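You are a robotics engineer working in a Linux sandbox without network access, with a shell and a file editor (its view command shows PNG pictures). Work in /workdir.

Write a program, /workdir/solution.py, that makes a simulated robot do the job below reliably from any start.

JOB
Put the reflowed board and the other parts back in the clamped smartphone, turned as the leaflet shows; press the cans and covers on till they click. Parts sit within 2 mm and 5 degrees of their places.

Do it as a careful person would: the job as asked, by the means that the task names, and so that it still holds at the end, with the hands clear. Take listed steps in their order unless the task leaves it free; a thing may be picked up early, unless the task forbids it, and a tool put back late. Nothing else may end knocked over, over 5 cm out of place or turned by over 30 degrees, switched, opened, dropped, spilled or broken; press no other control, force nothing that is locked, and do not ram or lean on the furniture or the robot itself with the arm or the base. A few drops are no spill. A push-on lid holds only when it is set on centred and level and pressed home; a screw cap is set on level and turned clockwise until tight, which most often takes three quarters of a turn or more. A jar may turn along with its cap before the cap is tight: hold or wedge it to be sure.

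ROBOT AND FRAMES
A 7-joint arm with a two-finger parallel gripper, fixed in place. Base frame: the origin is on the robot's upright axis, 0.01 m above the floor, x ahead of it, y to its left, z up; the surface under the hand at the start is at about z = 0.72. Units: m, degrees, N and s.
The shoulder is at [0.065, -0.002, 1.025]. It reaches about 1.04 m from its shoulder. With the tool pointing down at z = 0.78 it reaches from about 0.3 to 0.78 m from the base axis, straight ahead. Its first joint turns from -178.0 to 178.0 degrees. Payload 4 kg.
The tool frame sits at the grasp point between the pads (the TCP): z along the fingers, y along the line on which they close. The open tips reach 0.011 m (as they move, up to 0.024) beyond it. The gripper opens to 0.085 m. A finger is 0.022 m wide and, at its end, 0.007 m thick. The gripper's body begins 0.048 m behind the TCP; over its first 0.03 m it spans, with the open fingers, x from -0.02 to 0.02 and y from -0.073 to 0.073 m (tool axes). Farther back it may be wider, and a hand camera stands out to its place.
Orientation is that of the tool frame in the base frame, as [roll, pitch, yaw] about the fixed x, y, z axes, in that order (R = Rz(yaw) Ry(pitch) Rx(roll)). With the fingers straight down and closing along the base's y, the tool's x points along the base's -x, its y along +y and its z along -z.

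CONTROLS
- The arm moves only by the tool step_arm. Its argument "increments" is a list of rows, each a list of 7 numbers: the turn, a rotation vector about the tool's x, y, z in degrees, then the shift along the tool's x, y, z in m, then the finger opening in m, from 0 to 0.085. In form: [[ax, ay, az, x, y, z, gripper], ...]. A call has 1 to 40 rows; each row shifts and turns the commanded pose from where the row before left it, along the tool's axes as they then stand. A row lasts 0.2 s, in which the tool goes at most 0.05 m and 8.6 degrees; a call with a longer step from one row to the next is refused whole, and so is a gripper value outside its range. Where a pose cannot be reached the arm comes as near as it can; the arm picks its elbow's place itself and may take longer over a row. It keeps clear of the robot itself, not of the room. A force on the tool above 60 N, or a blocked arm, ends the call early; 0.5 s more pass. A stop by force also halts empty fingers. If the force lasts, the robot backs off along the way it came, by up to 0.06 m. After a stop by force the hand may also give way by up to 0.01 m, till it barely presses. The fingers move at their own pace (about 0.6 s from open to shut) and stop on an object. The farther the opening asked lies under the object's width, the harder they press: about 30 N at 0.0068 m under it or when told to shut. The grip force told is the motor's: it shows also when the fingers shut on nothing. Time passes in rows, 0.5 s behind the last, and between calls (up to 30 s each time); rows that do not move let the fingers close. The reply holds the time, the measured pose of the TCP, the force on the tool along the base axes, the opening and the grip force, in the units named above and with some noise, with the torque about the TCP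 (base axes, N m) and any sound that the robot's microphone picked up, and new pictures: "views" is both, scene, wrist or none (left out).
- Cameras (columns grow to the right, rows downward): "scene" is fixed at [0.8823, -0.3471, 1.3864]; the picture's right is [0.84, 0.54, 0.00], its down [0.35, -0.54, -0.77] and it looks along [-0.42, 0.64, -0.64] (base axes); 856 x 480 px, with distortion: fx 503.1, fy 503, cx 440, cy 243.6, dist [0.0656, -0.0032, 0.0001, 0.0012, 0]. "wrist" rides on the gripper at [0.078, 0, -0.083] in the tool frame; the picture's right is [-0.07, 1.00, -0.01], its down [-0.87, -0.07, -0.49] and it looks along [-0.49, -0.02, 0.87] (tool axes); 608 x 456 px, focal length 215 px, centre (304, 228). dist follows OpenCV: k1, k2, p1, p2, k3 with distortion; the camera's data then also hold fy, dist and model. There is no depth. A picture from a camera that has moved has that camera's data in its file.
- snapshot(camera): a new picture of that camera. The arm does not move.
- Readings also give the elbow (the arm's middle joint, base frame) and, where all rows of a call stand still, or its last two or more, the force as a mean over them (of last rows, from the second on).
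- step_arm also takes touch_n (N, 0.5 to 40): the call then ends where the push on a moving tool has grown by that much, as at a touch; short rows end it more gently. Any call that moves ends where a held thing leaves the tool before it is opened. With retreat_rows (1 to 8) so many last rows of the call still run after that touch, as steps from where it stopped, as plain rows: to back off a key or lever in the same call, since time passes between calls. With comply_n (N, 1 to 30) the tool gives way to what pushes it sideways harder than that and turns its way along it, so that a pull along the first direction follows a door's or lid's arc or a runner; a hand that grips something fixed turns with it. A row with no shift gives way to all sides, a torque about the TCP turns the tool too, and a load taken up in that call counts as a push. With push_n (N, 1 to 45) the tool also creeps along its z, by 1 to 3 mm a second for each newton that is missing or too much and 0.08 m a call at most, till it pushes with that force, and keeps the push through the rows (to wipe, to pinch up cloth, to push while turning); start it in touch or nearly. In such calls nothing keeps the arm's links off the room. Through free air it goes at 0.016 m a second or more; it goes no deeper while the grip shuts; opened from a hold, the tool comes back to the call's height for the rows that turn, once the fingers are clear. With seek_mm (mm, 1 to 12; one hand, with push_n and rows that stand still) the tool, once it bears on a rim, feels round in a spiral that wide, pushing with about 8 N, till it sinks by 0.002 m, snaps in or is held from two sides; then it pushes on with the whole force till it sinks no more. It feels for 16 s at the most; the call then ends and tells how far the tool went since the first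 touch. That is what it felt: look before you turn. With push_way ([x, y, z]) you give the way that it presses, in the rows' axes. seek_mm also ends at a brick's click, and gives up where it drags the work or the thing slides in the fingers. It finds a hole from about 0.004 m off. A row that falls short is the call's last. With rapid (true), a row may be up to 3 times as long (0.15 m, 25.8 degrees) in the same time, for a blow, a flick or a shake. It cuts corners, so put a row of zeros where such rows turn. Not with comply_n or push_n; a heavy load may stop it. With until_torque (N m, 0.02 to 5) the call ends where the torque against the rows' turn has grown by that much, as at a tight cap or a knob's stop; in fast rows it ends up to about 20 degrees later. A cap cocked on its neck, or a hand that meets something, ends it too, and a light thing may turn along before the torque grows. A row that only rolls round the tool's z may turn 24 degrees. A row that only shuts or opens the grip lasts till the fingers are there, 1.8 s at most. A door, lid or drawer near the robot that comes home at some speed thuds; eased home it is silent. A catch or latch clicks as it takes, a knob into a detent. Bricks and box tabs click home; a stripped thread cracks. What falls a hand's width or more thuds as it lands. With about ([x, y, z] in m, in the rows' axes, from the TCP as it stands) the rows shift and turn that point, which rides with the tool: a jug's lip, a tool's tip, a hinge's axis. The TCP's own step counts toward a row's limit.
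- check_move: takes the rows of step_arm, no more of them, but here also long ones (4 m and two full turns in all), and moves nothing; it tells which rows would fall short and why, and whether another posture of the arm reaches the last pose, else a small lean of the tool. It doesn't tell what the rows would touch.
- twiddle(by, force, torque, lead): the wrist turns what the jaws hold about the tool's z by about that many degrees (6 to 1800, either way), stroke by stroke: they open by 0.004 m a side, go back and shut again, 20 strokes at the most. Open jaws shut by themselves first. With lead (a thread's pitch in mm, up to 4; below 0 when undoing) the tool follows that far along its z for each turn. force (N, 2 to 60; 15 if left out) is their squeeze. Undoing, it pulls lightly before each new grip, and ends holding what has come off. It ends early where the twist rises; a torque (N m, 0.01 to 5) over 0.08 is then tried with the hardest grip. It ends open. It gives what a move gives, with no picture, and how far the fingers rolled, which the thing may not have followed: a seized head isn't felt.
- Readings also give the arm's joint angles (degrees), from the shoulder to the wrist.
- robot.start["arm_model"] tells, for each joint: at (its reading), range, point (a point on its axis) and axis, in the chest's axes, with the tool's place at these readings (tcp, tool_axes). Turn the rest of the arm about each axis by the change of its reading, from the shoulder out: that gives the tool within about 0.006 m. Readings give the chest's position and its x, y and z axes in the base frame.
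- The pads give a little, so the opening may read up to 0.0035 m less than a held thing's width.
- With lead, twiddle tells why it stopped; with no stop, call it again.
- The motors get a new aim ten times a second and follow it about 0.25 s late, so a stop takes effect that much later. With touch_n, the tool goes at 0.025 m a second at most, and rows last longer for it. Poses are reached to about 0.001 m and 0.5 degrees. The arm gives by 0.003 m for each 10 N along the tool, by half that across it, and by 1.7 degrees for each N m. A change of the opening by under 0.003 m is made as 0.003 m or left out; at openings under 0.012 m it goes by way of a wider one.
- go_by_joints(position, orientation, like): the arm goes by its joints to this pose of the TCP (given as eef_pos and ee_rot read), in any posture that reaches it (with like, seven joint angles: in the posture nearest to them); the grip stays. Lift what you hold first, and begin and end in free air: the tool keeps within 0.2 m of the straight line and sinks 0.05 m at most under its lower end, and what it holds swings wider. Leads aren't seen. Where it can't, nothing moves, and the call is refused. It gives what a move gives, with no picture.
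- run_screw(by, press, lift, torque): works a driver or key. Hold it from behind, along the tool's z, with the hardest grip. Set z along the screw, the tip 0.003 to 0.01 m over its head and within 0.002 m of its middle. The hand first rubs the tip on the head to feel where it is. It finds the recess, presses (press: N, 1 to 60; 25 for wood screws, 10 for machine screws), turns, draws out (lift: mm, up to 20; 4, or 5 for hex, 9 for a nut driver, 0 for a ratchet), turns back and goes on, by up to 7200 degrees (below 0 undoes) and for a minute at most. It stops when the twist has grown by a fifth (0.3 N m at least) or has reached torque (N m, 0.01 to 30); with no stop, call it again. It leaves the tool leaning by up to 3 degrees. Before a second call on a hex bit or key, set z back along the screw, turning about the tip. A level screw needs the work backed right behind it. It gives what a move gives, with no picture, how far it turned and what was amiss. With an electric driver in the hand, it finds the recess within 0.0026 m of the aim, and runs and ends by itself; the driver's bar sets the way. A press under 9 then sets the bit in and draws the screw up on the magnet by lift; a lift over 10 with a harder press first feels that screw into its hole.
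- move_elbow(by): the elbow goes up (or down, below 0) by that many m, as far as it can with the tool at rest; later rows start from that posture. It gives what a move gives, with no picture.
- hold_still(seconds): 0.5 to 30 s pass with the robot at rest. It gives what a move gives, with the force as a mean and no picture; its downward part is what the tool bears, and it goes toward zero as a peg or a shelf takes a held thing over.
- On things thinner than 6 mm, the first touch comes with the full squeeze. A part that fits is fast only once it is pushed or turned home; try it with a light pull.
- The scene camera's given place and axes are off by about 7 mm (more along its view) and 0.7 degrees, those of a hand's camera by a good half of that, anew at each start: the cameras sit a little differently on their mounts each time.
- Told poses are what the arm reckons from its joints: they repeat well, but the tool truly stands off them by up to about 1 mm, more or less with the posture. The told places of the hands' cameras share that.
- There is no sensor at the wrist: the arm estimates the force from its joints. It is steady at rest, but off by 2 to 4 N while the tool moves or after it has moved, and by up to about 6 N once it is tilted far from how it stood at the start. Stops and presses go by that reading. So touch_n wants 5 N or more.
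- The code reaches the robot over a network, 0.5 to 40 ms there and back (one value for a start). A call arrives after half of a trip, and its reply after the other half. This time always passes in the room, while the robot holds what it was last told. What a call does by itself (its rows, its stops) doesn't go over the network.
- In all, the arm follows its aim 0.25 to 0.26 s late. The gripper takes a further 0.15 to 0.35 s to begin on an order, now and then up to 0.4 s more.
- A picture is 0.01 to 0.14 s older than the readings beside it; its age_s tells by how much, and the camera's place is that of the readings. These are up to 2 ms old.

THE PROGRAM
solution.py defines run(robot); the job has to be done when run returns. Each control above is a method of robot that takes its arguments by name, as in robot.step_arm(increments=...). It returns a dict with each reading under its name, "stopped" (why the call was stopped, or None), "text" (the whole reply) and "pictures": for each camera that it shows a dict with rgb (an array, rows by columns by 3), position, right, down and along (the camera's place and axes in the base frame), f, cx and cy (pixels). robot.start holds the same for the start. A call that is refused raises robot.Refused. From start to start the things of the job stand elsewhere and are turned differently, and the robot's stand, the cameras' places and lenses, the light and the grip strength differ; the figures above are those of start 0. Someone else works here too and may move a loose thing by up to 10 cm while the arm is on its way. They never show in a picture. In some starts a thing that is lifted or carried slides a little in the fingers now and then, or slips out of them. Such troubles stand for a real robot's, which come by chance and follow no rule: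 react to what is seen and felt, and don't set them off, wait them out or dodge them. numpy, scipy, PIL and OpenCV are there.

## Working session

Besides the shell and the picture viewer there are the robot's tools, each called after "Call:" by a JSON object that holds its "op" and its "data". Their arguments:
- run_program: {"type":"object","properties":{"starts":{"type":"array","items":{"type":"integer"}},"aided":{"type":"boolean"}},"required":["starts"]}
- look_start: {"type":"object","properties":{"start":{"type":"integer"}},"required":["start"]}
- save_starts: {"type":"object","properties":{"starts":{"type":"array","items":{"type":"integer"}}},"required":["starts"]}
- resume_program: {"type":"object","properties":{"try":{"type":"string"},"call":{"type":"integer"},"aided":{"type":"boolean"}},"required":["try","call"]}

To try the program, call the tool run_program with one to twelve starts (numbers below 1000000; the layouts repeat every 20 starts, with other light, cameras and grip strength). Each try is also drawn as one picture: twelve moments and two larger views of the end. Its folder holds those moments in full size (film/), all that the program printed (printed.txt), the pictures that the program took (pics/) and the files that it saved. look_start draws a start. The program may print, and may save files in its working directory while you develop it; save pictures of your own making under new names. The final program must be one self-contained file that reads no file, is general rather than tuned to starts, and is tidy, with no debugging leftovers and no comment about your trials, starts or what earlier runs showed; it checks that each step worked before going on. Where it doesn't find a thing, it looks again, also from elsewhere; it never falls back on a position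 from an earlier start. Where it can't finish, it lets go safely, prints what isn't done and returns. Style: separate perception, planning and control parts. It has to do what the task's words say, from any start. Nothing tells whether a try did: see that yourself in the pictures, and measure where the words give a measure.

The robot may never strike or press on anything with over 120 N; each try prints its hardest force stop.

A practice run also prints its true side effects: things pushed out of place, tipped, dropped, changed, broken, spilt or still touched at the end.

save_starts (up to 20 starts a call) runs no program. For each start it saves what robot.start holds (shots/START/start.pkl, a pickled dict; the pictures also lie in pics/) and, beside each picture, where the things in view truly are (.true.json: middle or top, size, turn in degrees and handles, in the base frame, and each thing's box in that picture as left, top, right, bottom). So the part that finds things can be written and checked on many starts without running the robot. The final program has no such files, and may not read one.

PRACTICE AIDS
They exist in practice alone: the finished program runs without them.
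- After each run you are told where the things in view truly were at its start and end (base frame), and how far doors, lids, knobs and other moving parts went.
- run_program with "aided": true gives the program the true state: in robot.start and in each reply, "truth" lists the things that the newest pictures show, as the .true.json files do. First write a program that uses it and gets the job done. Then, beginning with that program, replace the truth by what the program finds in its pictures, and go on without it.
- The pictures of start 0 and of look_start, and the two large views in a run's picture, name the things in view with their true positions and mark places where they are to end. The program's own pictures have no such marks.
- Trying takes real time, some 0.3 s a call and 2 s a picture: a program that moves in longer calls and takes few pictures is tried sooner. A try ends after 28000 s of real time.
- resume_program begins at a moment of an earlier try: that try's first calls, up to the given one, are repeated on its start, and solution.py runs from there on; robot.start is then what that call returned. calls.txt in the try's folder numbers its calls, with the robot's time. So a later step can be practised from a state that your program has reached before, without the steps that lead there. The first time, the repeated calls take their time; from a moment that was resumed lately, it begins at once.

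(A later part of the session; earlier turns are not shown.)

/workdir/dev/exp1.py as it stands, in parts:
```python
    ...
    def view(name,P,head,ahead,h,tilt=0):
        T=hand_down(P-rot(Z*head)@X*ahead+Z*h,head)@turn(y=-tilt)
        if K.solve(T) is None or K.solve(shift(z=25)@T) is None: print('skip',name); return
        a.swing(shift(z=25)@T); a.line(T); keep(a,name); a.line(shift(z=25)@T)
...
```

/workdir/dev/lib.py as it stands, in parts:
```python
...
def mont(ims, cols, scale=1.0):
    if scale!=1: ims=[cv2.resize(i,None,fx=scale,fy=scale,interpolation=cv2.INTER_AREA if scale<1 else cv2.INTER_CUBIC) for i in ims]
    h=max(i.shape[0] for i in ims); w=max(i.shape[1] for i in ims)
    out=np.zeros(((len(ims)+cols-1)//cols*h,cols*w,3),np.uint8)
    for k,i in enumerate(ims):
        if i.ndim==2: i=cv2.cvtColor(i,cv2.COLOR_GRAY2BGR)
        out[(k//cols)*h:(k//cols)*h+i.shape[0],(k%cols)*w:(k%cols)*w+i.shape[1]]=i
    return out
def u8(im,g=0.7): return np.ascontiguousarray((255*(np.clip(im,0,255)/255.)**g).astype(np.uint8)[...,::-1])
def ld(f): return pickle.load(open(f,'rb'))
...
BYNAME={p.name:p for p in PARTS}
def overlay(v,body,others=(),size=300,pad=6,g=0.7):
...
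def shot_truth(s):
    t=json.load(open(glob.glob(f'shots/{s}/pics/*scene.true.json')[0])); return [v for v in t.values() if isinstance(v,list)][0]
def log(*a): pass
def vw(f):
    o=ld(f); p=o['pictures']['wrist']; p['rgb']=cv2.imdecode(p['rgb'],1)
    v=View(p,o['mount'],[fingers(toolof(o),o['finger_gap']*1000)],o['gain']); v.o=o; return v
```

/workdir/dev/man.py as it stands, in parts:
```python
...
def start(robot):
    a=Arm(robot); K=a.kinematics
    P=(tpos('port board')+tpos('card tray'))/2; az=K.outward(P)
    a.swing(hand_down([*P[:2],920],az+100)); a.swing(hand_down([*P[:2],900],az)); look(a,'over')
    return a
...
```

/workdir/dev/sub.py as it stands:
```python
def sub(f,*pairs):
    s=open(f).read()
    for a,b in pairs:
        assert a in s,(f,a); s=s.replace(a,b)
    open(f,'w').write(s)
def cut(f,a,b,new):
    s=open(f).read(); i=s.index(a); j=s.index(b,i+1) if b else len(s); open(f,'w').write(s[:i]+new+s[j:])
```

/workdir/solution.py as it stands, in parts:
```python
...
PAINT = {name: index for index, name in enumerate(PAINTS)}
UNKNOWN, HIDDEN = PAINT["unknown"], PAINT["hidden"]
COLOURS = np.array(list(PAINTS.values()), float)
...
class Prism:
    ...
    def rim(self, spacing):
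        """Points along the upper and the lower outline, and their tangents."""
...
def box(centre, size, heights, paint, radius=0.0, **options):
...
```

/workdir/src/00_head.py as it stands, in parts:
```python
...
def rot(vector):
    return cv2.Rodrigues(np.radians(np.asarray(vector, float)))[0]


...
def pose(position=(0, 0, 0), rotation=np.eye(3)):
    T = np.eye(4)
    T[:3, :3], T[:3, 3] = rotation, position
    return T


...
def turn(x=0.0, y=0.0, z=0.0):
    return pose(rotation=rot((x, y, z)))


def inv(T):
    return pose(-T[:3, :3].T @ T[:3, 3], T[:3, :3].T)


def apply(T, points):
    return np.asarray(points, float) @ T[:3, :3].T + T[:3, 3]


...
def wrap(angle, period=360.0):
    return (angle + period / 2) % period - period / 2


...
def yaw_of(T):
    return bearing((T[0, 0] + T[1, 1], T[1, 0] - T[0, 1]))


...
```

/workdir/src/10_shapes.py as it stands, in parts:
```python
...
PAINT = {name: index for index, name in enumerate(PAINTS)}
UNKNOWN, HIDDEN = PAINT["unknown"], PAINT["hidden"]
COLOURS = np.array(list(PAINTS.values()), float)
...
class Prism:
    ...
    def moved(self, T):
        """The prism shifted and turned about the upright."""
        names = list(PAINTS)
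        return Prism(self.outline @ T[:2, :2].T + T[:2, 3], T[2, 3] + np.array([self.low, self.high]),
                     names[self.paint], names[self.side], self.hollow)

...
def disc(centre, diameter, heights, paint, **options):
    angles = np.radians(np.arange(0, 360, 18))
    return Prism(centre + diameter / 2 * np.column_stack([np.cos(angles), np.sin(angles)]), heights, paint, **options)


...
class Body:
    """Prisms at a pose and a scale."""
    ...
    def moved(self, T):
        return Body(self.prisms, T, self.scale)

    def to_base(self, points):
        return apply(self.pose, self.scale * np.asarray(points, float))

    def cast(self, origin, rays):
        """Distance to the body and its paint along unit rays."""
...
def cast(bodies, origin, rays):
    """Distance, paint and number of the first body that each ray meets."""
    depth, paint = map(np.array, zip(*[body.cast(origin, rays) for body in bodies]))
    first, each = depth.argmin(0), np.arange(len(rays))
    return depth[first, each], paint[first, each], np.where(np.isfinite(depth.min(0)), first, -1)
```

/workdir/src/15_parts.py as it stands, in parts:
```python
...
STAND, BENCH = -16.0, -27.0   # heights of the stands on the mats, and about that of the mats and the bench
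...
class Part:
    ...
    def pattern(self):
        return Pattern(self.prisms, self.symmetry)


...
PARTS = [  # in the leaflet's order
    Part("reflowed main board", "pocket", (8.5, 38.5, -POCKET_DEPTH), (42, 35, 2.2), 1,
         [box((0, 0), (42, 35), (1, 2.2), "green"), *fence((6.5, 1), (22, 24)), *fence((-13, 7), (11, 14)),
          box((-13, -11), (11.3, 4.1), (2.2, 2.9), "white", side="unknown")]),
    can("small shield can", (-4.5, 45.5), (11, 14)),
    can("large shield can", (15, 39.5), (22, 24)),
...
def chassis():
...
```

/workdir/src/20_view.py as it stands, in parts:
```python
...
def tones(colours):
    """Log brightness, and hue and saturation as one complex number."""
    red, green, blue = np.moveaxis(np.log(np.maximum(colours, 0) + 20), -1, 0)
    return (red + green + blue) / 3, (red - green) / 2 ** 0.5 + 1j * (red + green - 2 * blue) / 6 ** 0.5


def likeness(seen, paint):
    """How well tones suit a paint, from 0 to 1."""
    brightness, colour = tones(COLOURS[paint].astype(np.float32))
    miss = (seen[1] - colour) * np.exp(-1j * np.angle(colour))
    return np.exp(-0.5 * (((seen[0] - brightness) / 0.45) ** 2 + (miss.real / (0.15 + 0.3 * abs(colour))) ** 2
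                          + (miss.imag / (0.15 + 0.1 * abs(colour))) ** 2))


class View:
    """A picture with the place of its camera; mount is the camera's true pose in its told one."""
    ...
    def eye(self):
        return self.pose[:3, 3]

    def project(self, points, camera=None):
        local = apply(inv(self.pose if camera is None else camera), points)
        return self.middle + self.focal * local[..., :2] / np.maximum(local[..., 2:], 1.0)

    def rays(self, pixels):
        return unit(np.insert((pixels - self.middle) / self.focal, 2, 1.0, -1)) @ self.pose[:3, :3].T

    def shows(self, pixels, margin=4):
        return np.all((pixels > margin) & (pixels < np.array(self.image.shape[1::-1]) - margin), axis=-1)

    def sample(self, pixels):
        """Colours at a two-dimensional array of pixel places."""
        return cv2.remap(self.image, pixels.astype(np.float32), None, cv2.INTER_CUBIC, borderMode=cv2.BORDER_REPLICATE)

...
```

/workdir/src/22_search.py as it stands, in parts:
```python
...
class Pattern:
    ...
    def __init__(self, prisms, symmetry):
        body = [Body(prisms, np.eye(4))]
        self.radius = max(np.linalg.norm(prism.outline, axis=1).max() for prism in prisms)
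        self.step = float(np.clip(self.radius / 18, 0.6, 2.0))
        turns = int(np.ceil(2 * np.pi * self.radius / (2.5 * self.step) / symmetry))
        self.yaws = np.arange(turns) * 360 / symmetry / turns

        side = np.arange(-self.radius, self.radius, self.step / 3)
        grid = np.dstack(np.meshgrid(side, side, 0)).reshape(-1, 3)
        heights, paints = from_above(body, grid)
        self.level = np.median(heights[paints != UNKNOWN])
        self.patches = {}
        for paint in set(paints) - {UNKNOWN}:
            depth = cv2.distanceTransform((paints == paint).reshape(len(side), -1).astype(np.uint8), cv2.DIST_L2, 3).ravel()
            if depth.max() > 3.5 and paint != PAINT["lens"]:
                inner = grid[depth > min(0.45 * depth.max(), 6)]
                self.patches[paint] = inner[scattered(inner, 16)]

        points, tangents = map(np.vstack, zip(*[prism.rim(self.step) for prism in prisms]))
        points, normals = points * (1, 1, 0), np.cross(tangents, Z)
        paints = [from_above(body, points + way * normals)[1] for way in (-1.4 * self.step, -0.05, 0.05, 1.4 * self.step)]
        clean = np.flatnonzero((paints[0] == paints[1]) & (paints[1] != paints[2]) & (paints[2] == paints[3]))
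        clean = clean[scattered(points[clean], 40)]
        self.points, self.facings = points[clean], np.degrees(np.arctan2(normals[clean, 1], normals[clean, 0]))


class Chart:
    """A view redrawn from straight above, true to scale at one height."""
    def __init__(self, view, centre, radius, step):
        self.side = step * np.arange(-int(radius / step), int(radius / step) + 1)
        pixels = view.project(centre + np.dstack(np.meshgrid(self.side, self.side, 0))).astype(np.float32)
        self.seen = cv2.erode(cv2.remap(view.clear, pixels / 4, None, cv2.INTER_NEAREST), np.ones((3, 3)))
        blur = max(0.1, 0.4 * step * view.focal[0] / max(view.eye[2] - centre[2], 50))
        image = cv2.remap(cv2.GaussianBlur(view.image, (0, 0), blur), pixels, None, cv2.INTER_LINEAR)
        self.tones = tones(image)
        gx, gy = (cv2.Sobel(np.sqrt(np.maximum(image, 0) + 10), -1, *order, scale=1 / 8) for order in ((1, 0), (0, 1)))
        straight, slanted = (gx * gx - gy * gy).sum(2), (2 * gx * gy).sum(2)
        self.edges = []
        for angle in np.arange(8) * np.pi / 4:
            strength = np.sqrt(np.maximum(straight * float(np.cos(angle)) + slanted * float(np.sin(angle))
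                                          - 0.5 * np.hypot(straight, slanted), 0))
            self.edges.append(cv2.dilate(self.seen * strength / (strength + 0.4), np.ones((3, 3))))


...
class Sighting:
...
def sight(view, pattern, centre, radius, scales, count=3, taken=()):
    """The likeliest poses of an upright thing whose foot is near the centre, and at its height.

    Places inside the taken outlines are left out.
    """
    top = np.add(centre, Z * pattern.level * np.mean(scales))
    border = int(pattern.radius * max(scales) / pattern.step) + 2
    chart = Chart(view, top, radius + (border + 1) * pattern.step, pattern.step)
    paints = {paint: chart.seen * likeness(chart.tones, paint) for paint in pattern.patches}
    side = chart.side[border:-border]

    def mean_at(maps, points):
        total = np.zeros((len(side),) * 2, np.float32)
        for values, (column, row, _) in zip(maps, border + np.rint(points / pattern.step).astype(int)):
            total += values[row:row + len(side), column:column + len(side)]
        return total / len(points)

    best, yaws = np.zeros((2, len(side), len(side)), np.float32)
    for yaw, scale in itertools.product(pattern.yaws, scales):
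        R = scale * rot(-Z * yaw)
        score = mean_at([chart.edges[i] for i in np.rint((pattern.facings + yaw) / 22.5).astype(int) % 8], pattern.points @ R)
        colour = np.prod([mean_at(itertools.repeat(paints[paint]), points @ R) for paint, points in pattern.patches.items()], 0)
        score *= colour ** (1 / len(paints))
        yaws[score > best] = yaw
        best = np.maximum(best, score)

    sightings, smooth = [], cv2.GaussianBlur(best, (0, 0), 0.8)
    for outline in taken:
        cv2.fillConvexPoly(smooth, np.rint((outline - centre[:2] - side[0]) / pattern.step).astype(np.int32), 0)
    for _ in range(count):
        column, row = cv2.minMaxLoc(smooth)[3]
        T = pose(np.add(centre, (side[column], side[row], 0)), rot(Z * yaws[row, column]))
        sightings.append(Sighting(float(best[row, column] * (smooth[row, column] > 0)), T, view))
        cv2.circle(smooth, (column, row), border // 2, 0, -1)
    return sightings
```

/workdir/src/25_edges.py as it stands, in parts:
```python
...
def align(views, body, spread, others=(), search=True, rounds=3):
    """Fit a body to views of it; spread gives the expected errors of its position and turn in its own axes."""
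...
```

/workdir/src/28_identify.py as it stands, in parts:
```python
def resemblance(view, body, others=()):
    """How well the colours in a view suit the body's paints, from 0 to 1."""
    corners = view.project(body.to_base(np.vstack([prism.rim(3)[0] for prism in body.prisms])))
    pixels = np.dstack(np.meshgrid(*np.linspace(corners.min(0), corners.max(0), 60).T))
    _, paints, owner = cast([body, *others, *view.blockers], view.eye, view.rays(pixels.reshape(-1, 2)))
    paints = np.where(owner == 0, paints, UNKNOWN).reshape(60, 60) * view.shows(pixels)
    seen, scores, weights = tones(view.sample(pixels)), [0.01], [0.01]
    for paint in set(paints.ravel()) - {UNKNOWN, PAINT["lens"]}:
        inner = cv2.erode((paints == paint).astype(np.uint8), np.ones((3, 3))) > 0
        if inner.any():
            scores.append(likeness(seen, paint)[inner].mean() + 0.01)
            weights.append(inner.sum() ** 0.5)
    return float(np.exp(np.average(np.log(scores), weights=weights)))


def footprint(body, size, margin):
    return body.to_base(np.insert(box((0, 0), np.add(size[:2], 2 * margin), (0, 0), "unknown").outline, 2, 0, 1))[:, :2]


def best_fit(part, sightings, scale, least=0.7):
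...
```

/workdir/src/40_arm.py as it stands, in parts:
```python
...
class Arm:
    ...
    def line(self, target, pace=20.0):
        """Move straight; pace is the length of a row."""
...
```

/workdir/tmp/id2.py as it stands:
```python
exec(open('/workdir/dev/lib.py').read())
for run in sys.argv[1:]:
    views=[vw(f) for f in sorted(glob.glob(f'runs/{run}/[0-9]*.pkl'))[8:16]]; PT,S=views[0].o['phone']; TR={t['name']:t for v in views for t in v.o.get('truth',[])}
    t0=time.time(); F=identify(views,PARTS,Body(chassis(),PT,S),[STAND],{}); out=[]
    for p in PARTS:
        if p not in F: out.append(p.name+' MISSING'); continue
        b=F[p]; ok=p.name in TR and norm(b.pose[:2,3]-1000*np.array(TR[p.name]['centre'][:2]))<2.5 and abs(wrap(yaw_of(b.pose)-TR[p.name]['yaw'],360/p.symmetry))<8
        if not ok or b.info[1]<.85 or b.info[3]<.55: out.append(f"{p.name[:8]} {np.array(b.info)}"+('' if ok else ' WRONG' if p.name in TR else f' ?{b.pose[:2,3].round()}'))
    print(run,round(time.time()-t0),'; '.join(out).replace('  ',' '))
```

View /workdir/tmp/r22a.png

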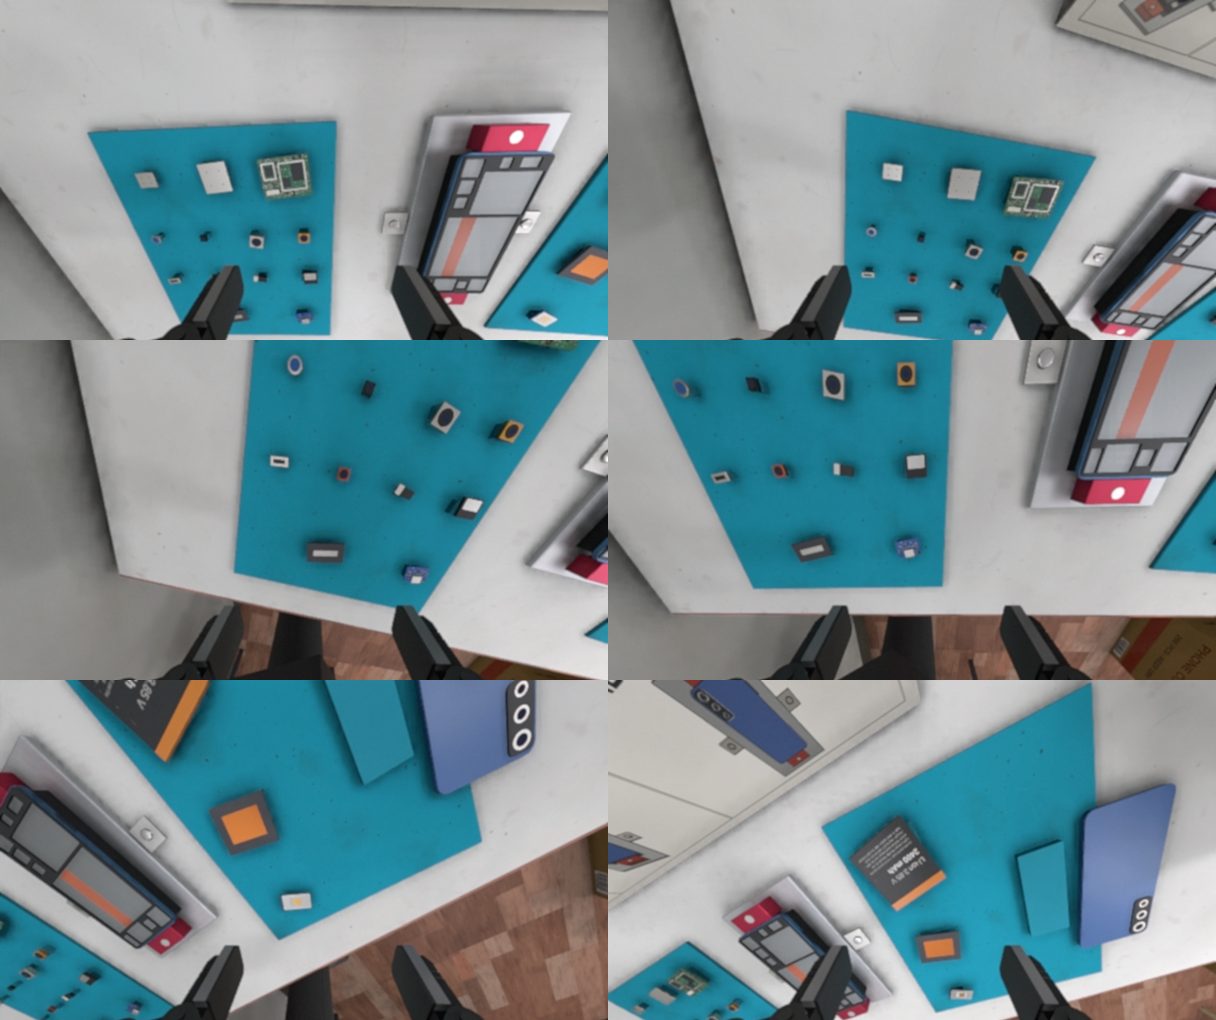

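```bash
cd /workdir && export OMP_NUM_THREADS=1 && cat > tmp/bl.py <<'E'
exec(open('/workdir/dev/lib.py').read())
for run in '021_start11 021_start25 022_start20 022_start22 022_start23 022_start33'.split():
    views=[vw(f) for f in sorted(glob.glob(f'runs/{run}/[0-9]*.pkl'))[8:16]]; PT,S=views[0].o['phone']; TR={t['name']:t for v in views for t in v.o.get('truth',[])}
    v=views[3]; im=v.image; Yl=im@np.float32([.299,.587,.114]); Cr=im[...,0]-Yl
    g=lambda a:np.hypot(cv2.Sobel(a,-1,1,0,ksize=1),cv2.Sobel(a,-1,0,1,ksize=1))/2
    mat=(Cr<-30).astype(np.uint8); tab=((Yl>150)&(abs(Cr)<10)).astype(np.uint8); k=np.ones((7,7))
    e=(cv2.dilate(cv2.erode(mat,k),np.ones((11,11)))&cv2.dilate(cv2.erode(tab,k),np.ones((13,13))))>0; e[260:]=0
    dY=np.median(Yl[tab>0])-np.median(Yl[mat>0]); dC=-np.median(Cr[mat>0])
    print(run,round(S,3),'sigY',round(dY/np.median(cv2.dilate(g(Yl),np.ones((5,5)))[e])/2.5,2),'sigC',round(dC/np.median(cv2.dilate(g(Cr),np.ones((5,5)))[e])/2.5,2),np.median(im[mat>0],0))
    print('   ',' '.join(f"{n.split()[0][:5]}:{(1000*t['foot_top_z'][0]-PT[2,3])/S:.1f}" for n,t in TR.items() if 'foot_top_z' in t))
print(TR['macro camera']); print(list(TR))
E
python tmp/bl.py
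```

```text
021_start11 1.058 sigY 0.78 sigC 1.33 [ 26.4  115.2  144.76]
    reflo:-16.5 main:-16.5 wide:-16.5 macro:-16.5 selfi:-16.5 earpi:-16.5 coin:-16.5 audio:-16.5 louds:-16.5 port:-16.5 phone:-16.5 card:-16.5 large:-17.4 small:-17.4 board:-18.3 lower:-18.3 back:-28.7 blue:-28.7 leafl:-28.7 displ:-123.3
021_start25 0.968 sigY 0.64 sigC 1.35 [ 36.18 128.82 171.13]
    reflo:-15.2 main:-15.2 wide:-15.2 macro:-15.2 selfi:-15.2 earpi:-15.2 coin:-15.2 audio:-15.2 louds:-15.2 port:-15.2 phone:-15.2 card:-16.2 large:-17.3 small:-17.3 board:-18.3 lower:-18.3 back:-28.6 blue:-28.6 leafl:-28.6
022_start20 1.074 sigY 1.27 sigC 1.51 [ 21.11 113.79 136.3 ]
    reflo:-16.3 main:-16.3 wide:-16.3 macro:-16.3 selfi:-16.3 earpi:-16.3 coin:-16.3 audio:-16.3 louds:-16.3 port:-16.3 phone:-16.3 card:-16.3 large:-17.3 small:-17.3 board:-18.2 lower:-18.2 back:-29.4 blue:-29.4
022_start22 1.035 sigY 1.02 sigC 1.47 [ 37.76 123.43 139.01]
    reflo:-16.1 main:-16.1 wide:-16.1 macro:-16.1 selfi:-16.1 audio:-16.1 louds:-16.1 port:-16.1 phone:-16.1 card:-17.1 large:-17.1 small:-17.1 board:-18.0 lower:-18.0 back:-28.7 blue:-28.7 earpi:-16.1 coin:-16.1 leafl:-28.7 displ:-89.5
022_start23 1.053 sigY 1.2 sigC 1.34 [ 41.17  94.   112.38]
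    reflo:-15.9 main:-15.9 wide:-15.9 macro:-15.9 selfi:-15.9 earpi:-15.9 coin:-15.9 audio:-15.9 louds:-15.9 port:-15.9 phone:-15.9 card:-16.8 large:-16.8 small:-16.8 board:-17.8 lower:-17.8 back:-29.2 blue:-29.2 displ:-88.1
022_start33 1.017 sigY 0.82 sigC 1.31 [ 23.48 113.23 131.35]
    reflo:-16.6 main:-16.6 wide:-16.6 selfi:-16.6 coin:-16.6 audio:-16.6 louds:-16.6 port:-16.6 phone:-16.6 card:-16.6 large:-17.6 small:-17.6 board:-18.6 lower:-18.6 back:-29.4 blue:-29.4 macro:-16.6 earpi:-16.6 leafl:-29.4 displ:-86.4
{'name': 'macro camera', 'centre': [0.59, 0.034, 0.752], 'size': [0.009, 0.009, 0.005], 'yaw': -108.0, 'tilt': 0, 'foot_top_z': [0.749, 0.755]}
['reflowed main board', 'main camera', 'wide camera', 'selfie camera', 'coin motor', 'audio jack', 'loudspeaker', 'port board', 'phone battery', 'card tray', 'large shield can', 'small shield can', 'board cover', 'lower cover', 'back cover', 'blue parts board', 'macro camera', 'earpiece', 'leaflet', 'screen cloth', 'display box']
```

```bash
cd /workdir && export OMP_NUM_THREADS=1 && cat > tmp/e.py <<'E'
exec(open('dev/sub.py').read())
sub('src/20_view.py',('''def likeness(seen, paint):
    """How well tones suit a paint, from 0 to 1."""
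    brightness, colour = tones(COLOURS[paint].astype(np.float32))
''','''def likeness(seen, expected):
    """How well tones suit the expected colours, from 0 to 1."""
    brightness, colour = tones(expected.astype(np.float32))
'''))
sub('src/22_search.py',('likeness(chart.tones, paint)','likeness(chart.tones, COLOURS[paint])'))
cut('src/28_identify.py','def resemblance','def footprint','''def resemblance(view, body, others=()):
    """How well the colours in a view suit the body's paints, blurred as by a lens, from 0 to 1."""
    corners = view.project(body.to_base(np.vstack([prism.rim(3)[0] for prism in body.prisms])))
    step = (np.ptp(corners, axis=0).max() + 6) / 60
    pixels = corners.min(0) - 3 + step * np.dstack(np.meshgrid(range(60), range(60)))
    _, paints, owner = cast([body, *others, *view.blockers], view.eye, view.rays(pixels.reshape(-1, 2)))
    paints = np.where(owner == 0, paints, UNKNOWN).reshape(60, 60) * view.shows(pixels)
    seen = view.sample(pixels)
    expected = cv2.GaussianBlur(np.where(paints[..., None] == UNKNOWN, seen, COLOURS[paints]), (0, 0), 1.3 / step)
    match, scores, weights = likeness(tones(seen), expected), [0.01], [0.01]
    for paint in set(paints.ravel()) - {UNKNOWN, PAINT["lens"]}:
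        inner = cv2.erode((paints == paint).astype(np.uint8), np.ones((3, 3))) > 0
        if inner.any():
            scores.append(match[inner].mean() + 0.01)
            weights.append(inner.sum() ** 0.5)
    return float(np.exp(np.average(np.log(scores), weights=weights)))


''')
E
python tmp/e.py; (python tmp/id2.py 021_start11 021_start25 022_start20 & python tmp/id2.py 022_start22 022_start23 022_start33; wait)
```

```text
022_start22 19 selfie c [ 0.29 0.72 43.  0.87]; loudspea [ 0.64  0.79 114.   0.82]; coin mot [ 0.45 0.76 68.  0.87]; back cov [ 0.64  0.75 304.   0.95] WRONG
022_start23 18 wide cam [ 0.47  0.84 112.   0.78]; selfie camera MISSING; port boa [ 0.48  0.74 121.   0.77]; lower co [ 0.62  0.82 131.   0.97]; card tra [ 0.78  0.85 146.   0.99]; back cov [ 0.64  0.76 220.   0.96] WRONG
022_start33 18 port boa [ 0.57  0.78 121.   0.86]; back cov [ 0.53  0.84 335.   0.83]
021_start11 19 selfie camera MISSING
021_start25 18 selfie camera MISSING; card tra [ 0.4  0.82 154.   0.75]
022_start20 18 macro camera MISSING; selfie camera MISSING; loudspea [ 0.64  0.84 148.   0.95]; card tray MISSING
```

```bash
cd /workdir && export OMP_NUM_THREADS=1 && cat > tmp/id3.py <<'E'
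exec(open('/workdir/dev/lib.py').read())
ims=[]
for run,name in [('021_start11','selfie camera'),('021_start25','selfie camera'),('022_start20','selfie camera'),('022_start23','selfie camera'),('022_start20','macro camera'),('022_start20','card tray')]:
    views=[vw(f) for f in sorted(glob.glob(f'runs/{run}/[0-9]*.pkl'))[8:16]]; PT,S=views[0].o['phone']; TR={t['name']:t for v in views for t in v.o.get('truth',[])}
    p=BYNAME[name]; c=np.append(1000*np.array(TR[name]['centre'][:2]),PT[2,3]+S*STAND)
    ss=sorted([sight(v,p.pattern,c,5,[S],1)[0] for v in views],key=lambda s:-s.score)[:2]
    for s in ss:
        f=align([s.view],Body(p.prisms,s.pose,S),(1,1,.7,1,1,4)); print(run,name,round(s.score,2),round(f.support,2),f.count,round(resemblance(s.view,f.body),2),(f.body.pose[:3,3]-c).round(1),round(wrap(yaw_of(f.body.pose)-TR[name]['yaw'],360/p.symmetry)))
        ims.append(overlay(s.view,f.body,size=200))
cv2.imwrite('tmp/id3a.png',mont(ims,6))
E
python tmp/id3.py
```

```text
021_start11 selfie camera 0.3 0.86 42 0.67 [ 0.4 -0.4 -0.1] 3
021_start11 selfie camera 0.21 0.65 52 0.37 [ 1.5 -0.1 -0.2] -9
021_start25 selfie camera 0.26 0.88 43 0.63 [-0.8  0.3 -0.1] 0
021_start25 selfie camera 0.2 0.58 52 0.38 [-0.7 -0.1 -0.3] 1
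022_start20 selfie camera 0.19 0.6 42 0.43 [-0.6  0.5  0.1] 0
022_start20 selfie camera 0.17 0.62 52 0.33 [-0.1  0.1 -0.1] -1
022_start23 selfie camera 0.22 0.79 52 0.68 [ 0.2 -0.2 -0. ] -2
022_start23 selfie camera 0.16 0.5 52 0.4 [ 0.4 -0.6 -0.2] -1
022_start20 macro camera 0.28 0.7 76 0.69 [-0.1  0.5 -0.1] -12
022_start20 macro camera 0.25 0.62 82 0.67 [-0.2  0.7 -0. ] -13
022_start20 card tray 0.66 0.69 147 0.93 [ 0.2 -1.8  0.6] 0
022_start20 card tray 0.4 0.93 105 0.95 [-0.1 -1.4  0.3] 0
```

View /workdir/tmp/id3a.png

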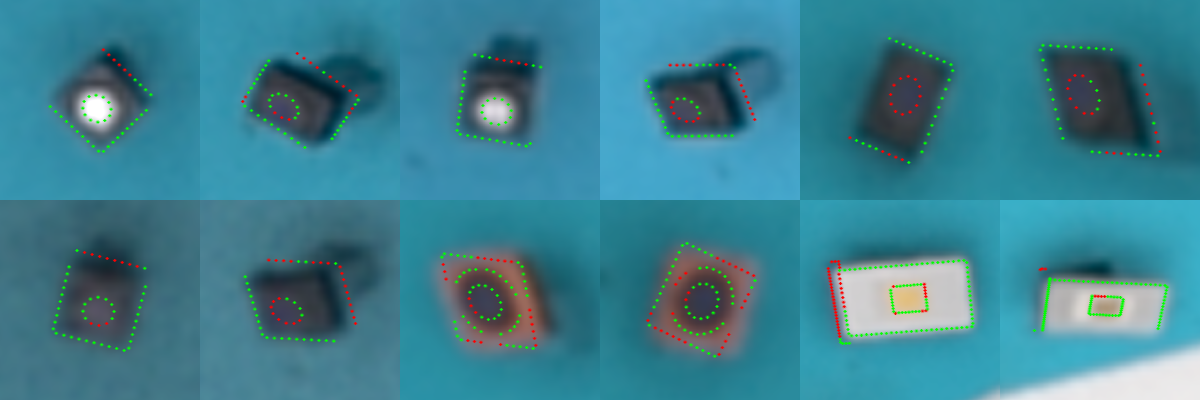

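```bash
cd /workdir && export OMP_NUM_THREADS=1
cat > tmp/e.py <<'E'
exec(open('dev/sub.py').read())
cut('src/28_identify.py','def footprint',None,'''def corners(part, body, margin=0.0):
    """The corners of the part's foot."""
    return body.to_base(np.insert(box((0, 0), np.add(part.size[:2], 2 * margin), (0, 0), "unknown").outline, 2, 0, 1))


def best_fit(part, sightings, scale, least, others=()):
    """The fit that suits one of the sightings best in its edges and colours, or None if none has the least support."""
    spread = (2, 2, 3, 3, 3, 2) if part.kind == "back" else (0.8, 0.8, 0.7, 1, 1, 1 + 45 / part.pattern.radius)
    best, merit = None, 0.0
    for sighting in sorted(sightings, key=lambda s: -s.score)[:10]:
        if sighting.score > 0.1:
            fit = align([sighting.view], Body(part.prisms, sighting.pose, scale), spread, others)
            colour = resemblance(sighting.view, fit.body, others)
            quality = fit.support * fit.count / (fit.count + 10) * (colour * sighting.score) ** 0.3
            if fit.support > least and fit.count > 15 and colour > 0.35 and quality > merit:
                best, merit = fit, quality
                best.info = np.array((sighting.score, fit.support, fit.count, colour))  #DBG
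    return best


def identify(views, parts, phone, levels, taken=()):
    """The bodies of those parts that the views seem to show; levels are the heights that they may stand on.

    Larger parts come first, so that their details are not taken for smaller ones.
    """
    found, taken = {}, list(taken)
    for part in sorted(parts, key=lambda part: -part.size[0] * part.size[1]):
        sightings = []
        for view, level in itertools.product(views, [BENCH] if part.kind == "back" else levels):
            height = phone.to_base((0, 0, level - part.hollow * (level == STAND)))[2]
            centre = np.append(apply(view.pose, 70 * Z)[:2], height)
            hidden = [corners(PARTS[-1], phone, 6)] if level < 0 else []
            sightings += sight(view, part.pattern, centre, 0.7 * (view.eye[2] - height), [phone.scale], 3, taken + hidden)
        fit = best_fit(part, sightings, phone.scale, 0.55)
        if fit:
            found[part] = fit.body
            fit.body.info = fit.info  #DBG
            taken.append(corners(part, fit.body, 3))
    return found


''')
sub('src/28_identify.py',('corners = view','outline = view'),('ptp(corners','ptp(outline'),('= corners.min','= outline.min'))
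sub('src/22_search.py',('(outline - centre[:2] - side[0])','((outline - centre)[:, :2] - side[0])'))
E
python tmp/e.py; (python tmp/id2.py 021_start11 021_start25 022_start20 & python tmp/id2.py 022_start22 022_start23 022_start33; wait)
```

```text
021_start11 18 
021_start25 17 selfie c [ 0.39 0.67 49.  0.9 ] WRONG; port boa [ 0.58  0.85 117.   0.82]; card tra [ 0.4  0.82 154.   0.74] WRONG
022_start20 17 macro ca [ 0.28 0.73 77.  0.7 ]; selfie camera MISSING; loudspea [ 0.65  0.83 148.   0.96]; card tra [ 0.65  0.69 147.   0.93]
022_start22 18 selfie c [ 0.28 0.72 43.  0.87]; loudspea [ 0.64  0.77 114.   0.82]; coin mot [ 0.45 0.75 68.  0.87]
022_start23 18 wide cam [ 0.46  0.84 112.   0.78]; selfie c [ 0.33 0.57 23.  0.93] WRONG; port boa [ 0.48  0.74 121.   0.77]; lower co [ 0.62  0.82 131.   0.97]; card tra [ 0.78  0.85 146.   0.99]; back cov [ 0.67  0.77 227.   0.96] WRONG
022_start33 17 port boa [ 0.58  0.79 121.   0.86]; back cov [ 0.53  0.83 335.   0.83]
```

```bash
cd /workdir && export OMP_NUM_THREADS=1 && cat > tmp/id4.py <<'E'
exec(open('/workdir/dev/lib.py').read())
ims=[]
_bf=best_fit
def best_fit(part,sightings,scale,least,others=()):
    if part.name=='selfie camera':
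        for s in sorted(sightings,key=lambda s:-s.score)[:10]:
            im=overlay(s.view,Body(part.prisms,s.pose,scale),size=110,pad=16); cv2.putText(im,f'{s.score:.2f}',(2,12),0,.4,(0,255,255)); ims.append(im)
    return _bf(part,sightings,scale,least,others)
for run in ['021_start25','022_start20','022_start23']:
    views=[vw(f) for f in sorted(glob.glob(f'runs/{run}/[0-9]*.pkl'))[8:16]]; PT,S=views[0].o['phone']
    identify(views,PARTS,Body(chassis(),PT,S),[STAND])
cv2.imwrite('tmp/id4a.png',mont(ims,10))
E
python tmp/id4.py
```

```text
(no output)
```

View /workdir/tmp/id4a.png

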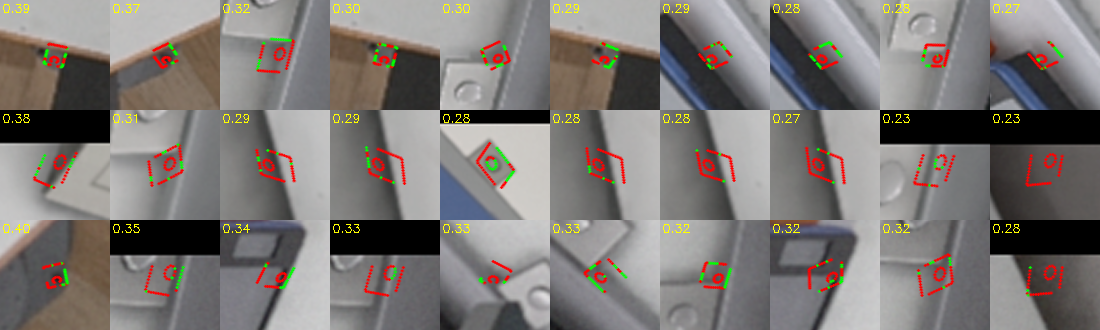

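```bash
cd /workdir && export OMP_NUM_THREADS=1 && cat > tmp/e.py <<'E'
exec(open('dev/sub.py').read())
sub('src/22_search.py',('''        self.tones = tones(image)
''','''        self.tones = tones(1.7 * image - 0.7 * cv2.GaussianBlur(image, (0, 0), 2.5))  # colours bleed in pictures
'''),('''normals[clean, 0]))

''','''normals[clean, 0]))
        self.ring = np.insert(disc((0, 0), 2 * self.radius + 8, (0, 0), "unknown").outline, 2, 0, 1)

'''),('''        score *= colour ** (1 / len(paints))
''','''        score *= colour ** (1 / len(paints))
        if list(paints) == [BLACK]:  # unlike a shadow, a black thing ends on all sides
            score *= (1 - mean_at(itertools.repeat(paints[BLACK]), pattern.ring)) ** 3
'''))
sub('src/10_shapes.py',('UNKNOWN, HIDDEN = PAINT["unknown"], PAINT["hidden"]','UNKNOWN, HIDDEN, BLACK = PAINT["unknown"], PAINT["hidden"], PAINT["black"]'))
E
python tmp/e.py; (python tmp/id2.py 021_start11 021_start25 022_start20 & python tmp/id2.py 022_start22 022_start23 022_start33; wait)
```

```text
Traceback (most recent call last):
  File "/workdir/tmp/id2.py", line 4, in <module>
    t0=time.time(); F=identify(views,PARTS,Body(chassis(),PT,S),[STAND],{}); out=[]
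                      ~~~~~~~~^^^^^^^^^^^^^^^^^^^^^^^^^^^^^^^^^^^^^^^^^^^^^
  File "/workdir/src/28_identify.py", line 51, in identify
    sightings += sight(view, part.pattern, centre, 0.7 * (view.eye[2] - height), [phone.scale], 3, taken + hidden)
                 ~~~~~^^^^^^^^^^^^^^^^^^^^^^^^^^^^^^^^^^^^^^^^^^^^^^^^^^^^^^^^^^^^^^^^^^^^^^^^^^^^^^^^^^^^^^^^^^^^
  File "/workdir/src/22_search.py", line 102, in sight
    score *= (1 - mean_at(itertools.repeat(paints[BLACK]), pattern.ring)) ** 3
                  ~~~~~~~^^^^^^^^^^^^^^^^^^^^^^^^^^^^^^^^^^^^^^^^^^^^^^^
  File "/workdir/src/22_search.py", line 92, in mean_at
    total += values[row:row + len(side), column:column + len(side)]
ValueError: operands could not be broadcast together with shapes (453,453) (453,448) (453,453) 
Traceback (most recent call last):
  File "/workdir/tmp/id2.py", line 4, in <module>
    t0=time.time(); F=identify(views,PARTS,Body(chassis(),PT,S),[STAND],{}); out=[]
                      ~~~~~~~~^^^^^^^^^^^^^^^^^^^^^^^^^^^^^^^^^^^^^^^^^^^^^
  File "/workdir/src/28_identify.py", line 51, in identify
    sightings += sight(view, part.pattern, centre, 0.7 * (view.eye[2] - height), [phone.scale], 3, taken + hidden)
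                 ~~~~~^^^^^^^^^^^^^^^^^^^^^^^^^^^^^^^^^^^^^^^^^^^^^^^^^^^^^^^^^^^^^^^^^^^^^^^^^^^^^^^^^^^^^^^^^^^^
  File "/workdir/src/22_search.py", line 102, in sight
    score *= (1 - mean_at(itertools.repeat(paints[BLACK]), pattern.ring)) ** 3
                  ~~~~~~~^^^^^^^^^^^^^^^^^^^^^^^^^^^^^^^^^^^^^^^^^^^^^^^
  File "/workdir/src/22_search.py", line 92, in mean_at
    total += values[row:row + len(side), column:column + len(side)]
ValueError: operands could not be broadcast together with shapes (449,449) (449,444) (449,449) 
```

```bash
cd /workdir && export OMP_NUM_THREADS=1 && sed -i 's/border = int(pattern.radius \* max(scales)/border = int((pattern.radius + 4) * max(scales)/' src/22_search.py; (python tmp/id2.py 021_start11 021_start25 022_start20 & python tmp/id2.py 022_start22 022_start23 022_start33; wait) 2>&1 | tail
```

```text
022_start22 19 selfie c [ 0.37 0.72 43.  0.87]; loudspea [ 0.63  0.77 114.   0.82]; coin mot [ 0.48 0.75 68.  0.87]
022_start23 19 wide cam [ 0.27  0.85 112.   0.79]; selfie c [ 0.26 0.79 52.  0.68]; port boa [ 0.47  0.74 121.   0.77]; lower co [ 0.63  0.82 131.   0.97]; card tra [ 0.68  0.85 146.   0.99]; back cov [ 0.61  0.77 227.   0.96] WRONG
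022_start33 17 port boa [ 0.55  0.79 121.   0.86]; back cov [ 0.45  0.84 335.   0.83]
021_start11 19 wide cam [ 0.35 1.  91.  0.49]; card tra [ 0.55  0.88 147.   0.8 ] WRONG
021_start25 18 port boa [ 0.53  0.85 117.   0.82]; card tra [ 0.43  0.82 154.   0.74] WRONG
022_start20 18 macro ca [ 0.26 0.73 77.  0.7 ]; selfie c [ 0.22 0.6 42.  0.43]; loudspea [ 0.64  0.83 148.   0.96]; card tra [ 0.68  0.69 147.   0.93]
```

```bash
cd /workdir && export OMP_NUM_THREADS=1 && cat > tmp/e.py <<'E'
exec(open('dev/sub.py').read())
sub('src/22_search.py',('''        self.tones = tones(1.7 * image - 0.7 * cv2.GaussianBlur(image, (0, 0), 2.5))  # colours bleed in pictures
''','''        sharpened = 1.7 * image - 0.7 * cv2.GaussianBlur(image, (0, 0), 2.5)  # colours bleed into small things
        self.tones = tones(np.stack([image, sharpened]))
'''),('COLOURS[paint]) for paint in pattern.patches','COLOURS[paint]).max(0) for paint in pattern.patches'))
E
python tmp/e.py; cat > tmp/tr.py <<'E'
exec(open('/workdir/dev/lib.py').read())
ims=[[],[]]; name='card tray'
for run in '021_start11 021_start25 022_start20 022_start22 022_start23 022_start33'.split():
    views=[vw(f) for f in sorted(glob.glob(f'runs/{run}/[0-9]*.pkl'))[8:16]]; PT,S=views[0].o['phone']; TR={t['name']:t for v in views for t in v.o.get('truth',[])}
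    p=BYNAME[name]; c=np.append(1000*np.array(TR[name]['centre'][:2]),PT[2,3]+S*(STAND+1.3)); T=pose(c,rot(Z*TR[name]['yaw'])); print(TR[name])
    for k,v in enumerate(sorted(views,key=lambda v:-sight(v,p.pattern,c,5,[S],1)[0].score)[:2]):
        g=np.dstack(np.meshgrid(np.linspace(-20,20,200),np.linspace(15,-15,150),0)); ims[k].append(u8(v.sample(v.project(apply(T,S*g))),.9))
cv2.imwrite('tmp/tr_a.png',mont(ims[0]+ims[1],6))
E
python tmp/tr.py
```

```text
{'name': 'card tray', 'centre': [0.507, 0.054, 0.735], 'size': [0.03, 0.019, 0.003], 'yaw': -58.0, 'tilt': 0, 'foot_top_z': [0.734, 0.737]}
{'name': 'card tray', 'centre': [0.616, 0.159, 0.75], 'size': [0.027, 0.017, 0.003], 'yaw': -72.0, 'tilt': 0, 'foot_top_z': [0.749, 0.752]}
{'name': 'card tray', 'centre': [0.565, 0.169, 0.735], 'size': [0.03, 0.019, 0.003], 'yaw': 111.0, 'tilt': 0, 'foot_top_z': [0.734, 0.737]}
{'name': 'card tray', 'centre': [0.58, -0.003, 0.751], 'size': [0.029, 0.019, 0.003], 'yaw': -73.0, 'tilt': 0, 'foot_top_z': [0.749, 0.752]}
{'name': 'card tray', 'centre': [0.567, 0.156, 0.744], 'size': [0.029, 0.019, 0.003], 'yaw': 158.0, 'tilt': 0, 'foot_top_z': [0.742, 0.745]}
{'name': 'card tray', 'centre': [0.474, -0.388, 0.75], 'size': [0.028, 0.018, 0.003], 'yaw': 86.0, 'tilt': 0, 'foot_top_z': [0.749, 0.752]}
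```

View /workdir/tmp/tr_a.png

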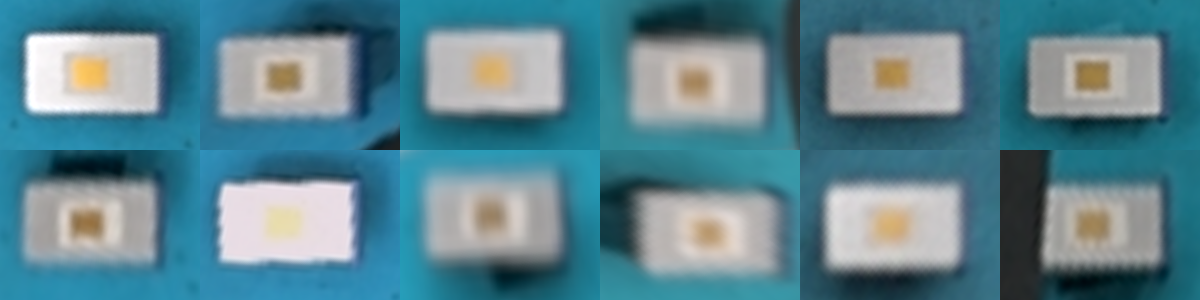

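```bash
cd /workdir && export OMP_NUM_THREADS=1 && cat > tmp/tr2.py <<'E'
exec(open('/workdir/dev/lib.py').read())
name='card tray'
for run in '021_start11 021_start25 022_start20 022_start22 022_start23 022_start33'.split():
    views=[vw(f) for f in sorted(glob.glob(f'runs/{run}/[0-9]*.pkl'))[8:16]]; PT,S=views[0].o['phone']; TR={t['name']:t for v in views for t in v.o.get('truth',[])}
    p=BYNAME[name]; c=np.append(1000*np.array(TR[name]['centre'][:2]),PT[2,3]+S*(STAND)); out=[]
    for v in views:
        s=sight(v,p.pattern,c,5,[S],1)[0]
        if s.score<.25: continue
        r=[]
        for flip in (0,180):
            b=align([v],Body(p.prisms,pose(s.pose[:3,3],rot(Z*(TR[name]['yaw']+flip))),S),(1,1,.7,1,1,3)).body
            P=np.dstack(np.meshgrid((13.9,14.4),np.linspace(-8,8,12),1.6))
            f=[v.sample(v.project(b.moved(b.pose@turn(z=a+flip)).to_base(P))).mean((0,1))@(.5,-1.5,1) for a in (0,180)]
            r.append(round(f[0]-f[1]))
        out.append(r)
    print(run,out)
E
python tmp/tr2.py
```

```text
021_start11 [[5, 7], [5, 7], [23, 24], [13, 13]]
021_start25 [[3, 4], [21, 22], [9, 10], [19, 19]]
022_start20 [[18, 17], [12, 18]]
022_start22 [[4, 8], [23, 27], [18, 19]]
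022_start23 [[16, 17]]
022_start33 [[22, 24], [2, 0]]
```

```bash
cd /workdir && export OMP_NUM_THREADS=1 && cat > tmp/sc.py <<'E'
exec(open('/workdir/dev/lib.py').read())
ims=[ld(f'shots/{s}/start.pkl')['pictures']['scene']['rgb'][...,::-1] for s in (0,5,13,16)]
cv2.imwrite('tmp/sc_b.png',mont(ims,2,.75))
E
python tmp/sc.py
```

```text
(no output)
```

View /workdir/tmp/sc_b.png

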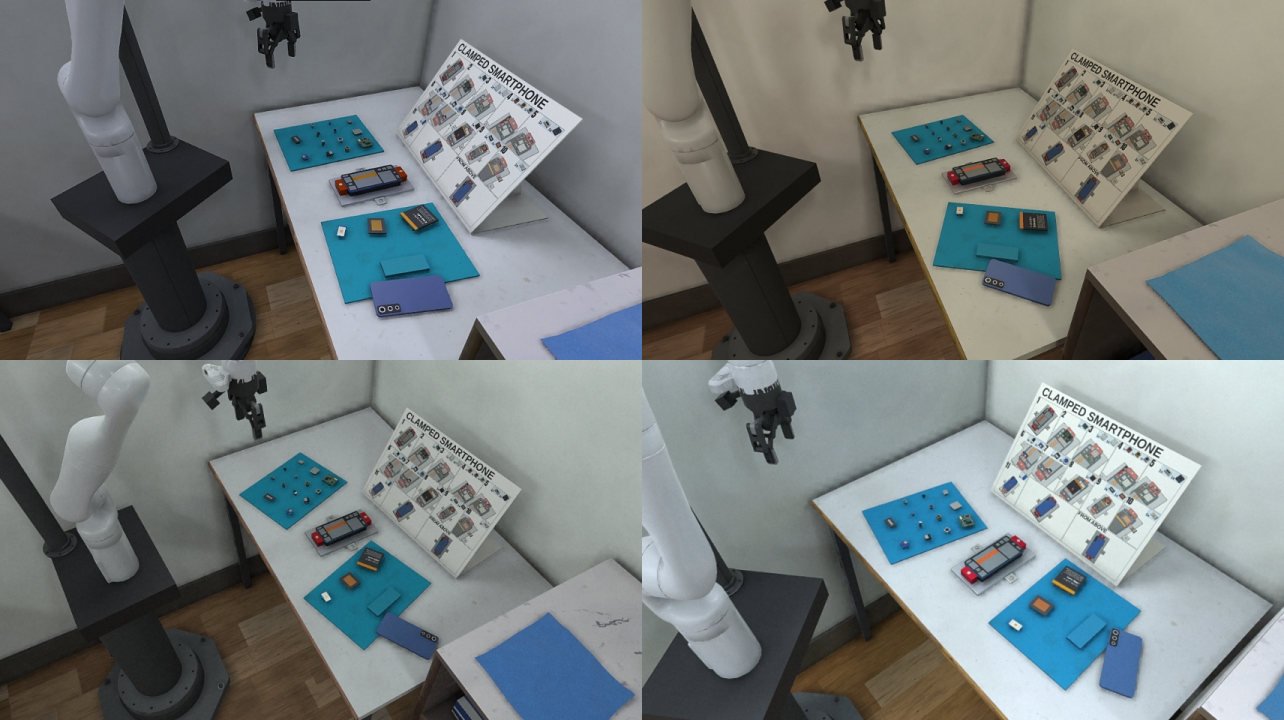

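```bash
cd /workdir && export OMP_NUM_THREADS=1 && cat > tmp/sc2.py <<'E'
exec(open('/workdir/dev/lib.py').read())
PH=ld('tmp/phones.pkl'); ims=[]
for s in range(20):
    T=PH[s]; T=T if isinstance(T,np.ndarray) else T[0]
    st=ld(f'shots/{s}/start.pkl'); v=View(st['pictures']['scene']); out=[]
    for t in shot_truth(s):
        if t['name'] in('screen cloth','back cover','leaflet'): out.append(f"{t['name'][:6]} {apply(inv(T),1000*np.array(t['centre'])).round()} {round(wrap(t['yaw']-yaw_of(T)))}")
    print(s,*out,'robot',apply(inv(T),(65,0,1025)).round())
    g=np.dstack(np.meshgrid(np.arange(-640,640,4.),np.arange(320,-280,-4.),-29)); im=u8(v.sample(v.project(apply(T,g))),.9)
    for x in (-500,500): cv2.line(im,((x+640)//4,0),((x+640)//4,150),(0,0,255))
    ims.append(im)
cv2.imwrite('tmp/sc_c.png',mont(ims,4))
E
python tmp/sc2.py
```

```text
0 back c [324. -68. -32.] 169 robot [-161. -583.  265.]
1 back c [394. -89. -18.] 162 leafle [ 29. 267. 120.] 1 robot [ 119. -545.  265.]
2 robot [-147. -518.  265.]
3 back c [ 269. -185.  -24.] 90 robot [-126. -563.  265.]
4 back c [372. -25. -16.] 30 robot [ -59. -466.  265.]
5 back c [381. -84. -16.] 137 robot [-100. -634.  265.]
6 robot [ -90. -594.  265.]
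7 back c [380. -54. -14.] -15 robot [-164. -505.  265.]
8 back c [ 257. -171.  -19.] 87 robot [-182. -447.  265.]
9 back c [349.  15. -19.] -172 robot [  87. -588.  265.]
10 back c [395.   1. -19.] -169 robot [  74. -558.  265.]
11 back c [ 290. -146.  -30.] 11 robot [ -58. -475.  265.]
12 robot [ -31. -604.  265.]
13 back c [379. -35. -17.] -57 robot [-156. -609.  265.]
14 back c [ 306. -130.  -15.] -18 leafle [-84. 262. 103.] -3 robot [ -76. -581.  265.]
15 back c [347.  71. -26.] 18 robot [ 220. -516.  265.]
16 back c [354.  36. -19.] 27 robot [-156. -538.  265.]
17 robot [ -96. -578.  265.]
18 robot [-116. -562.  265.]
19 robot [ -26. -559.  265.]
```

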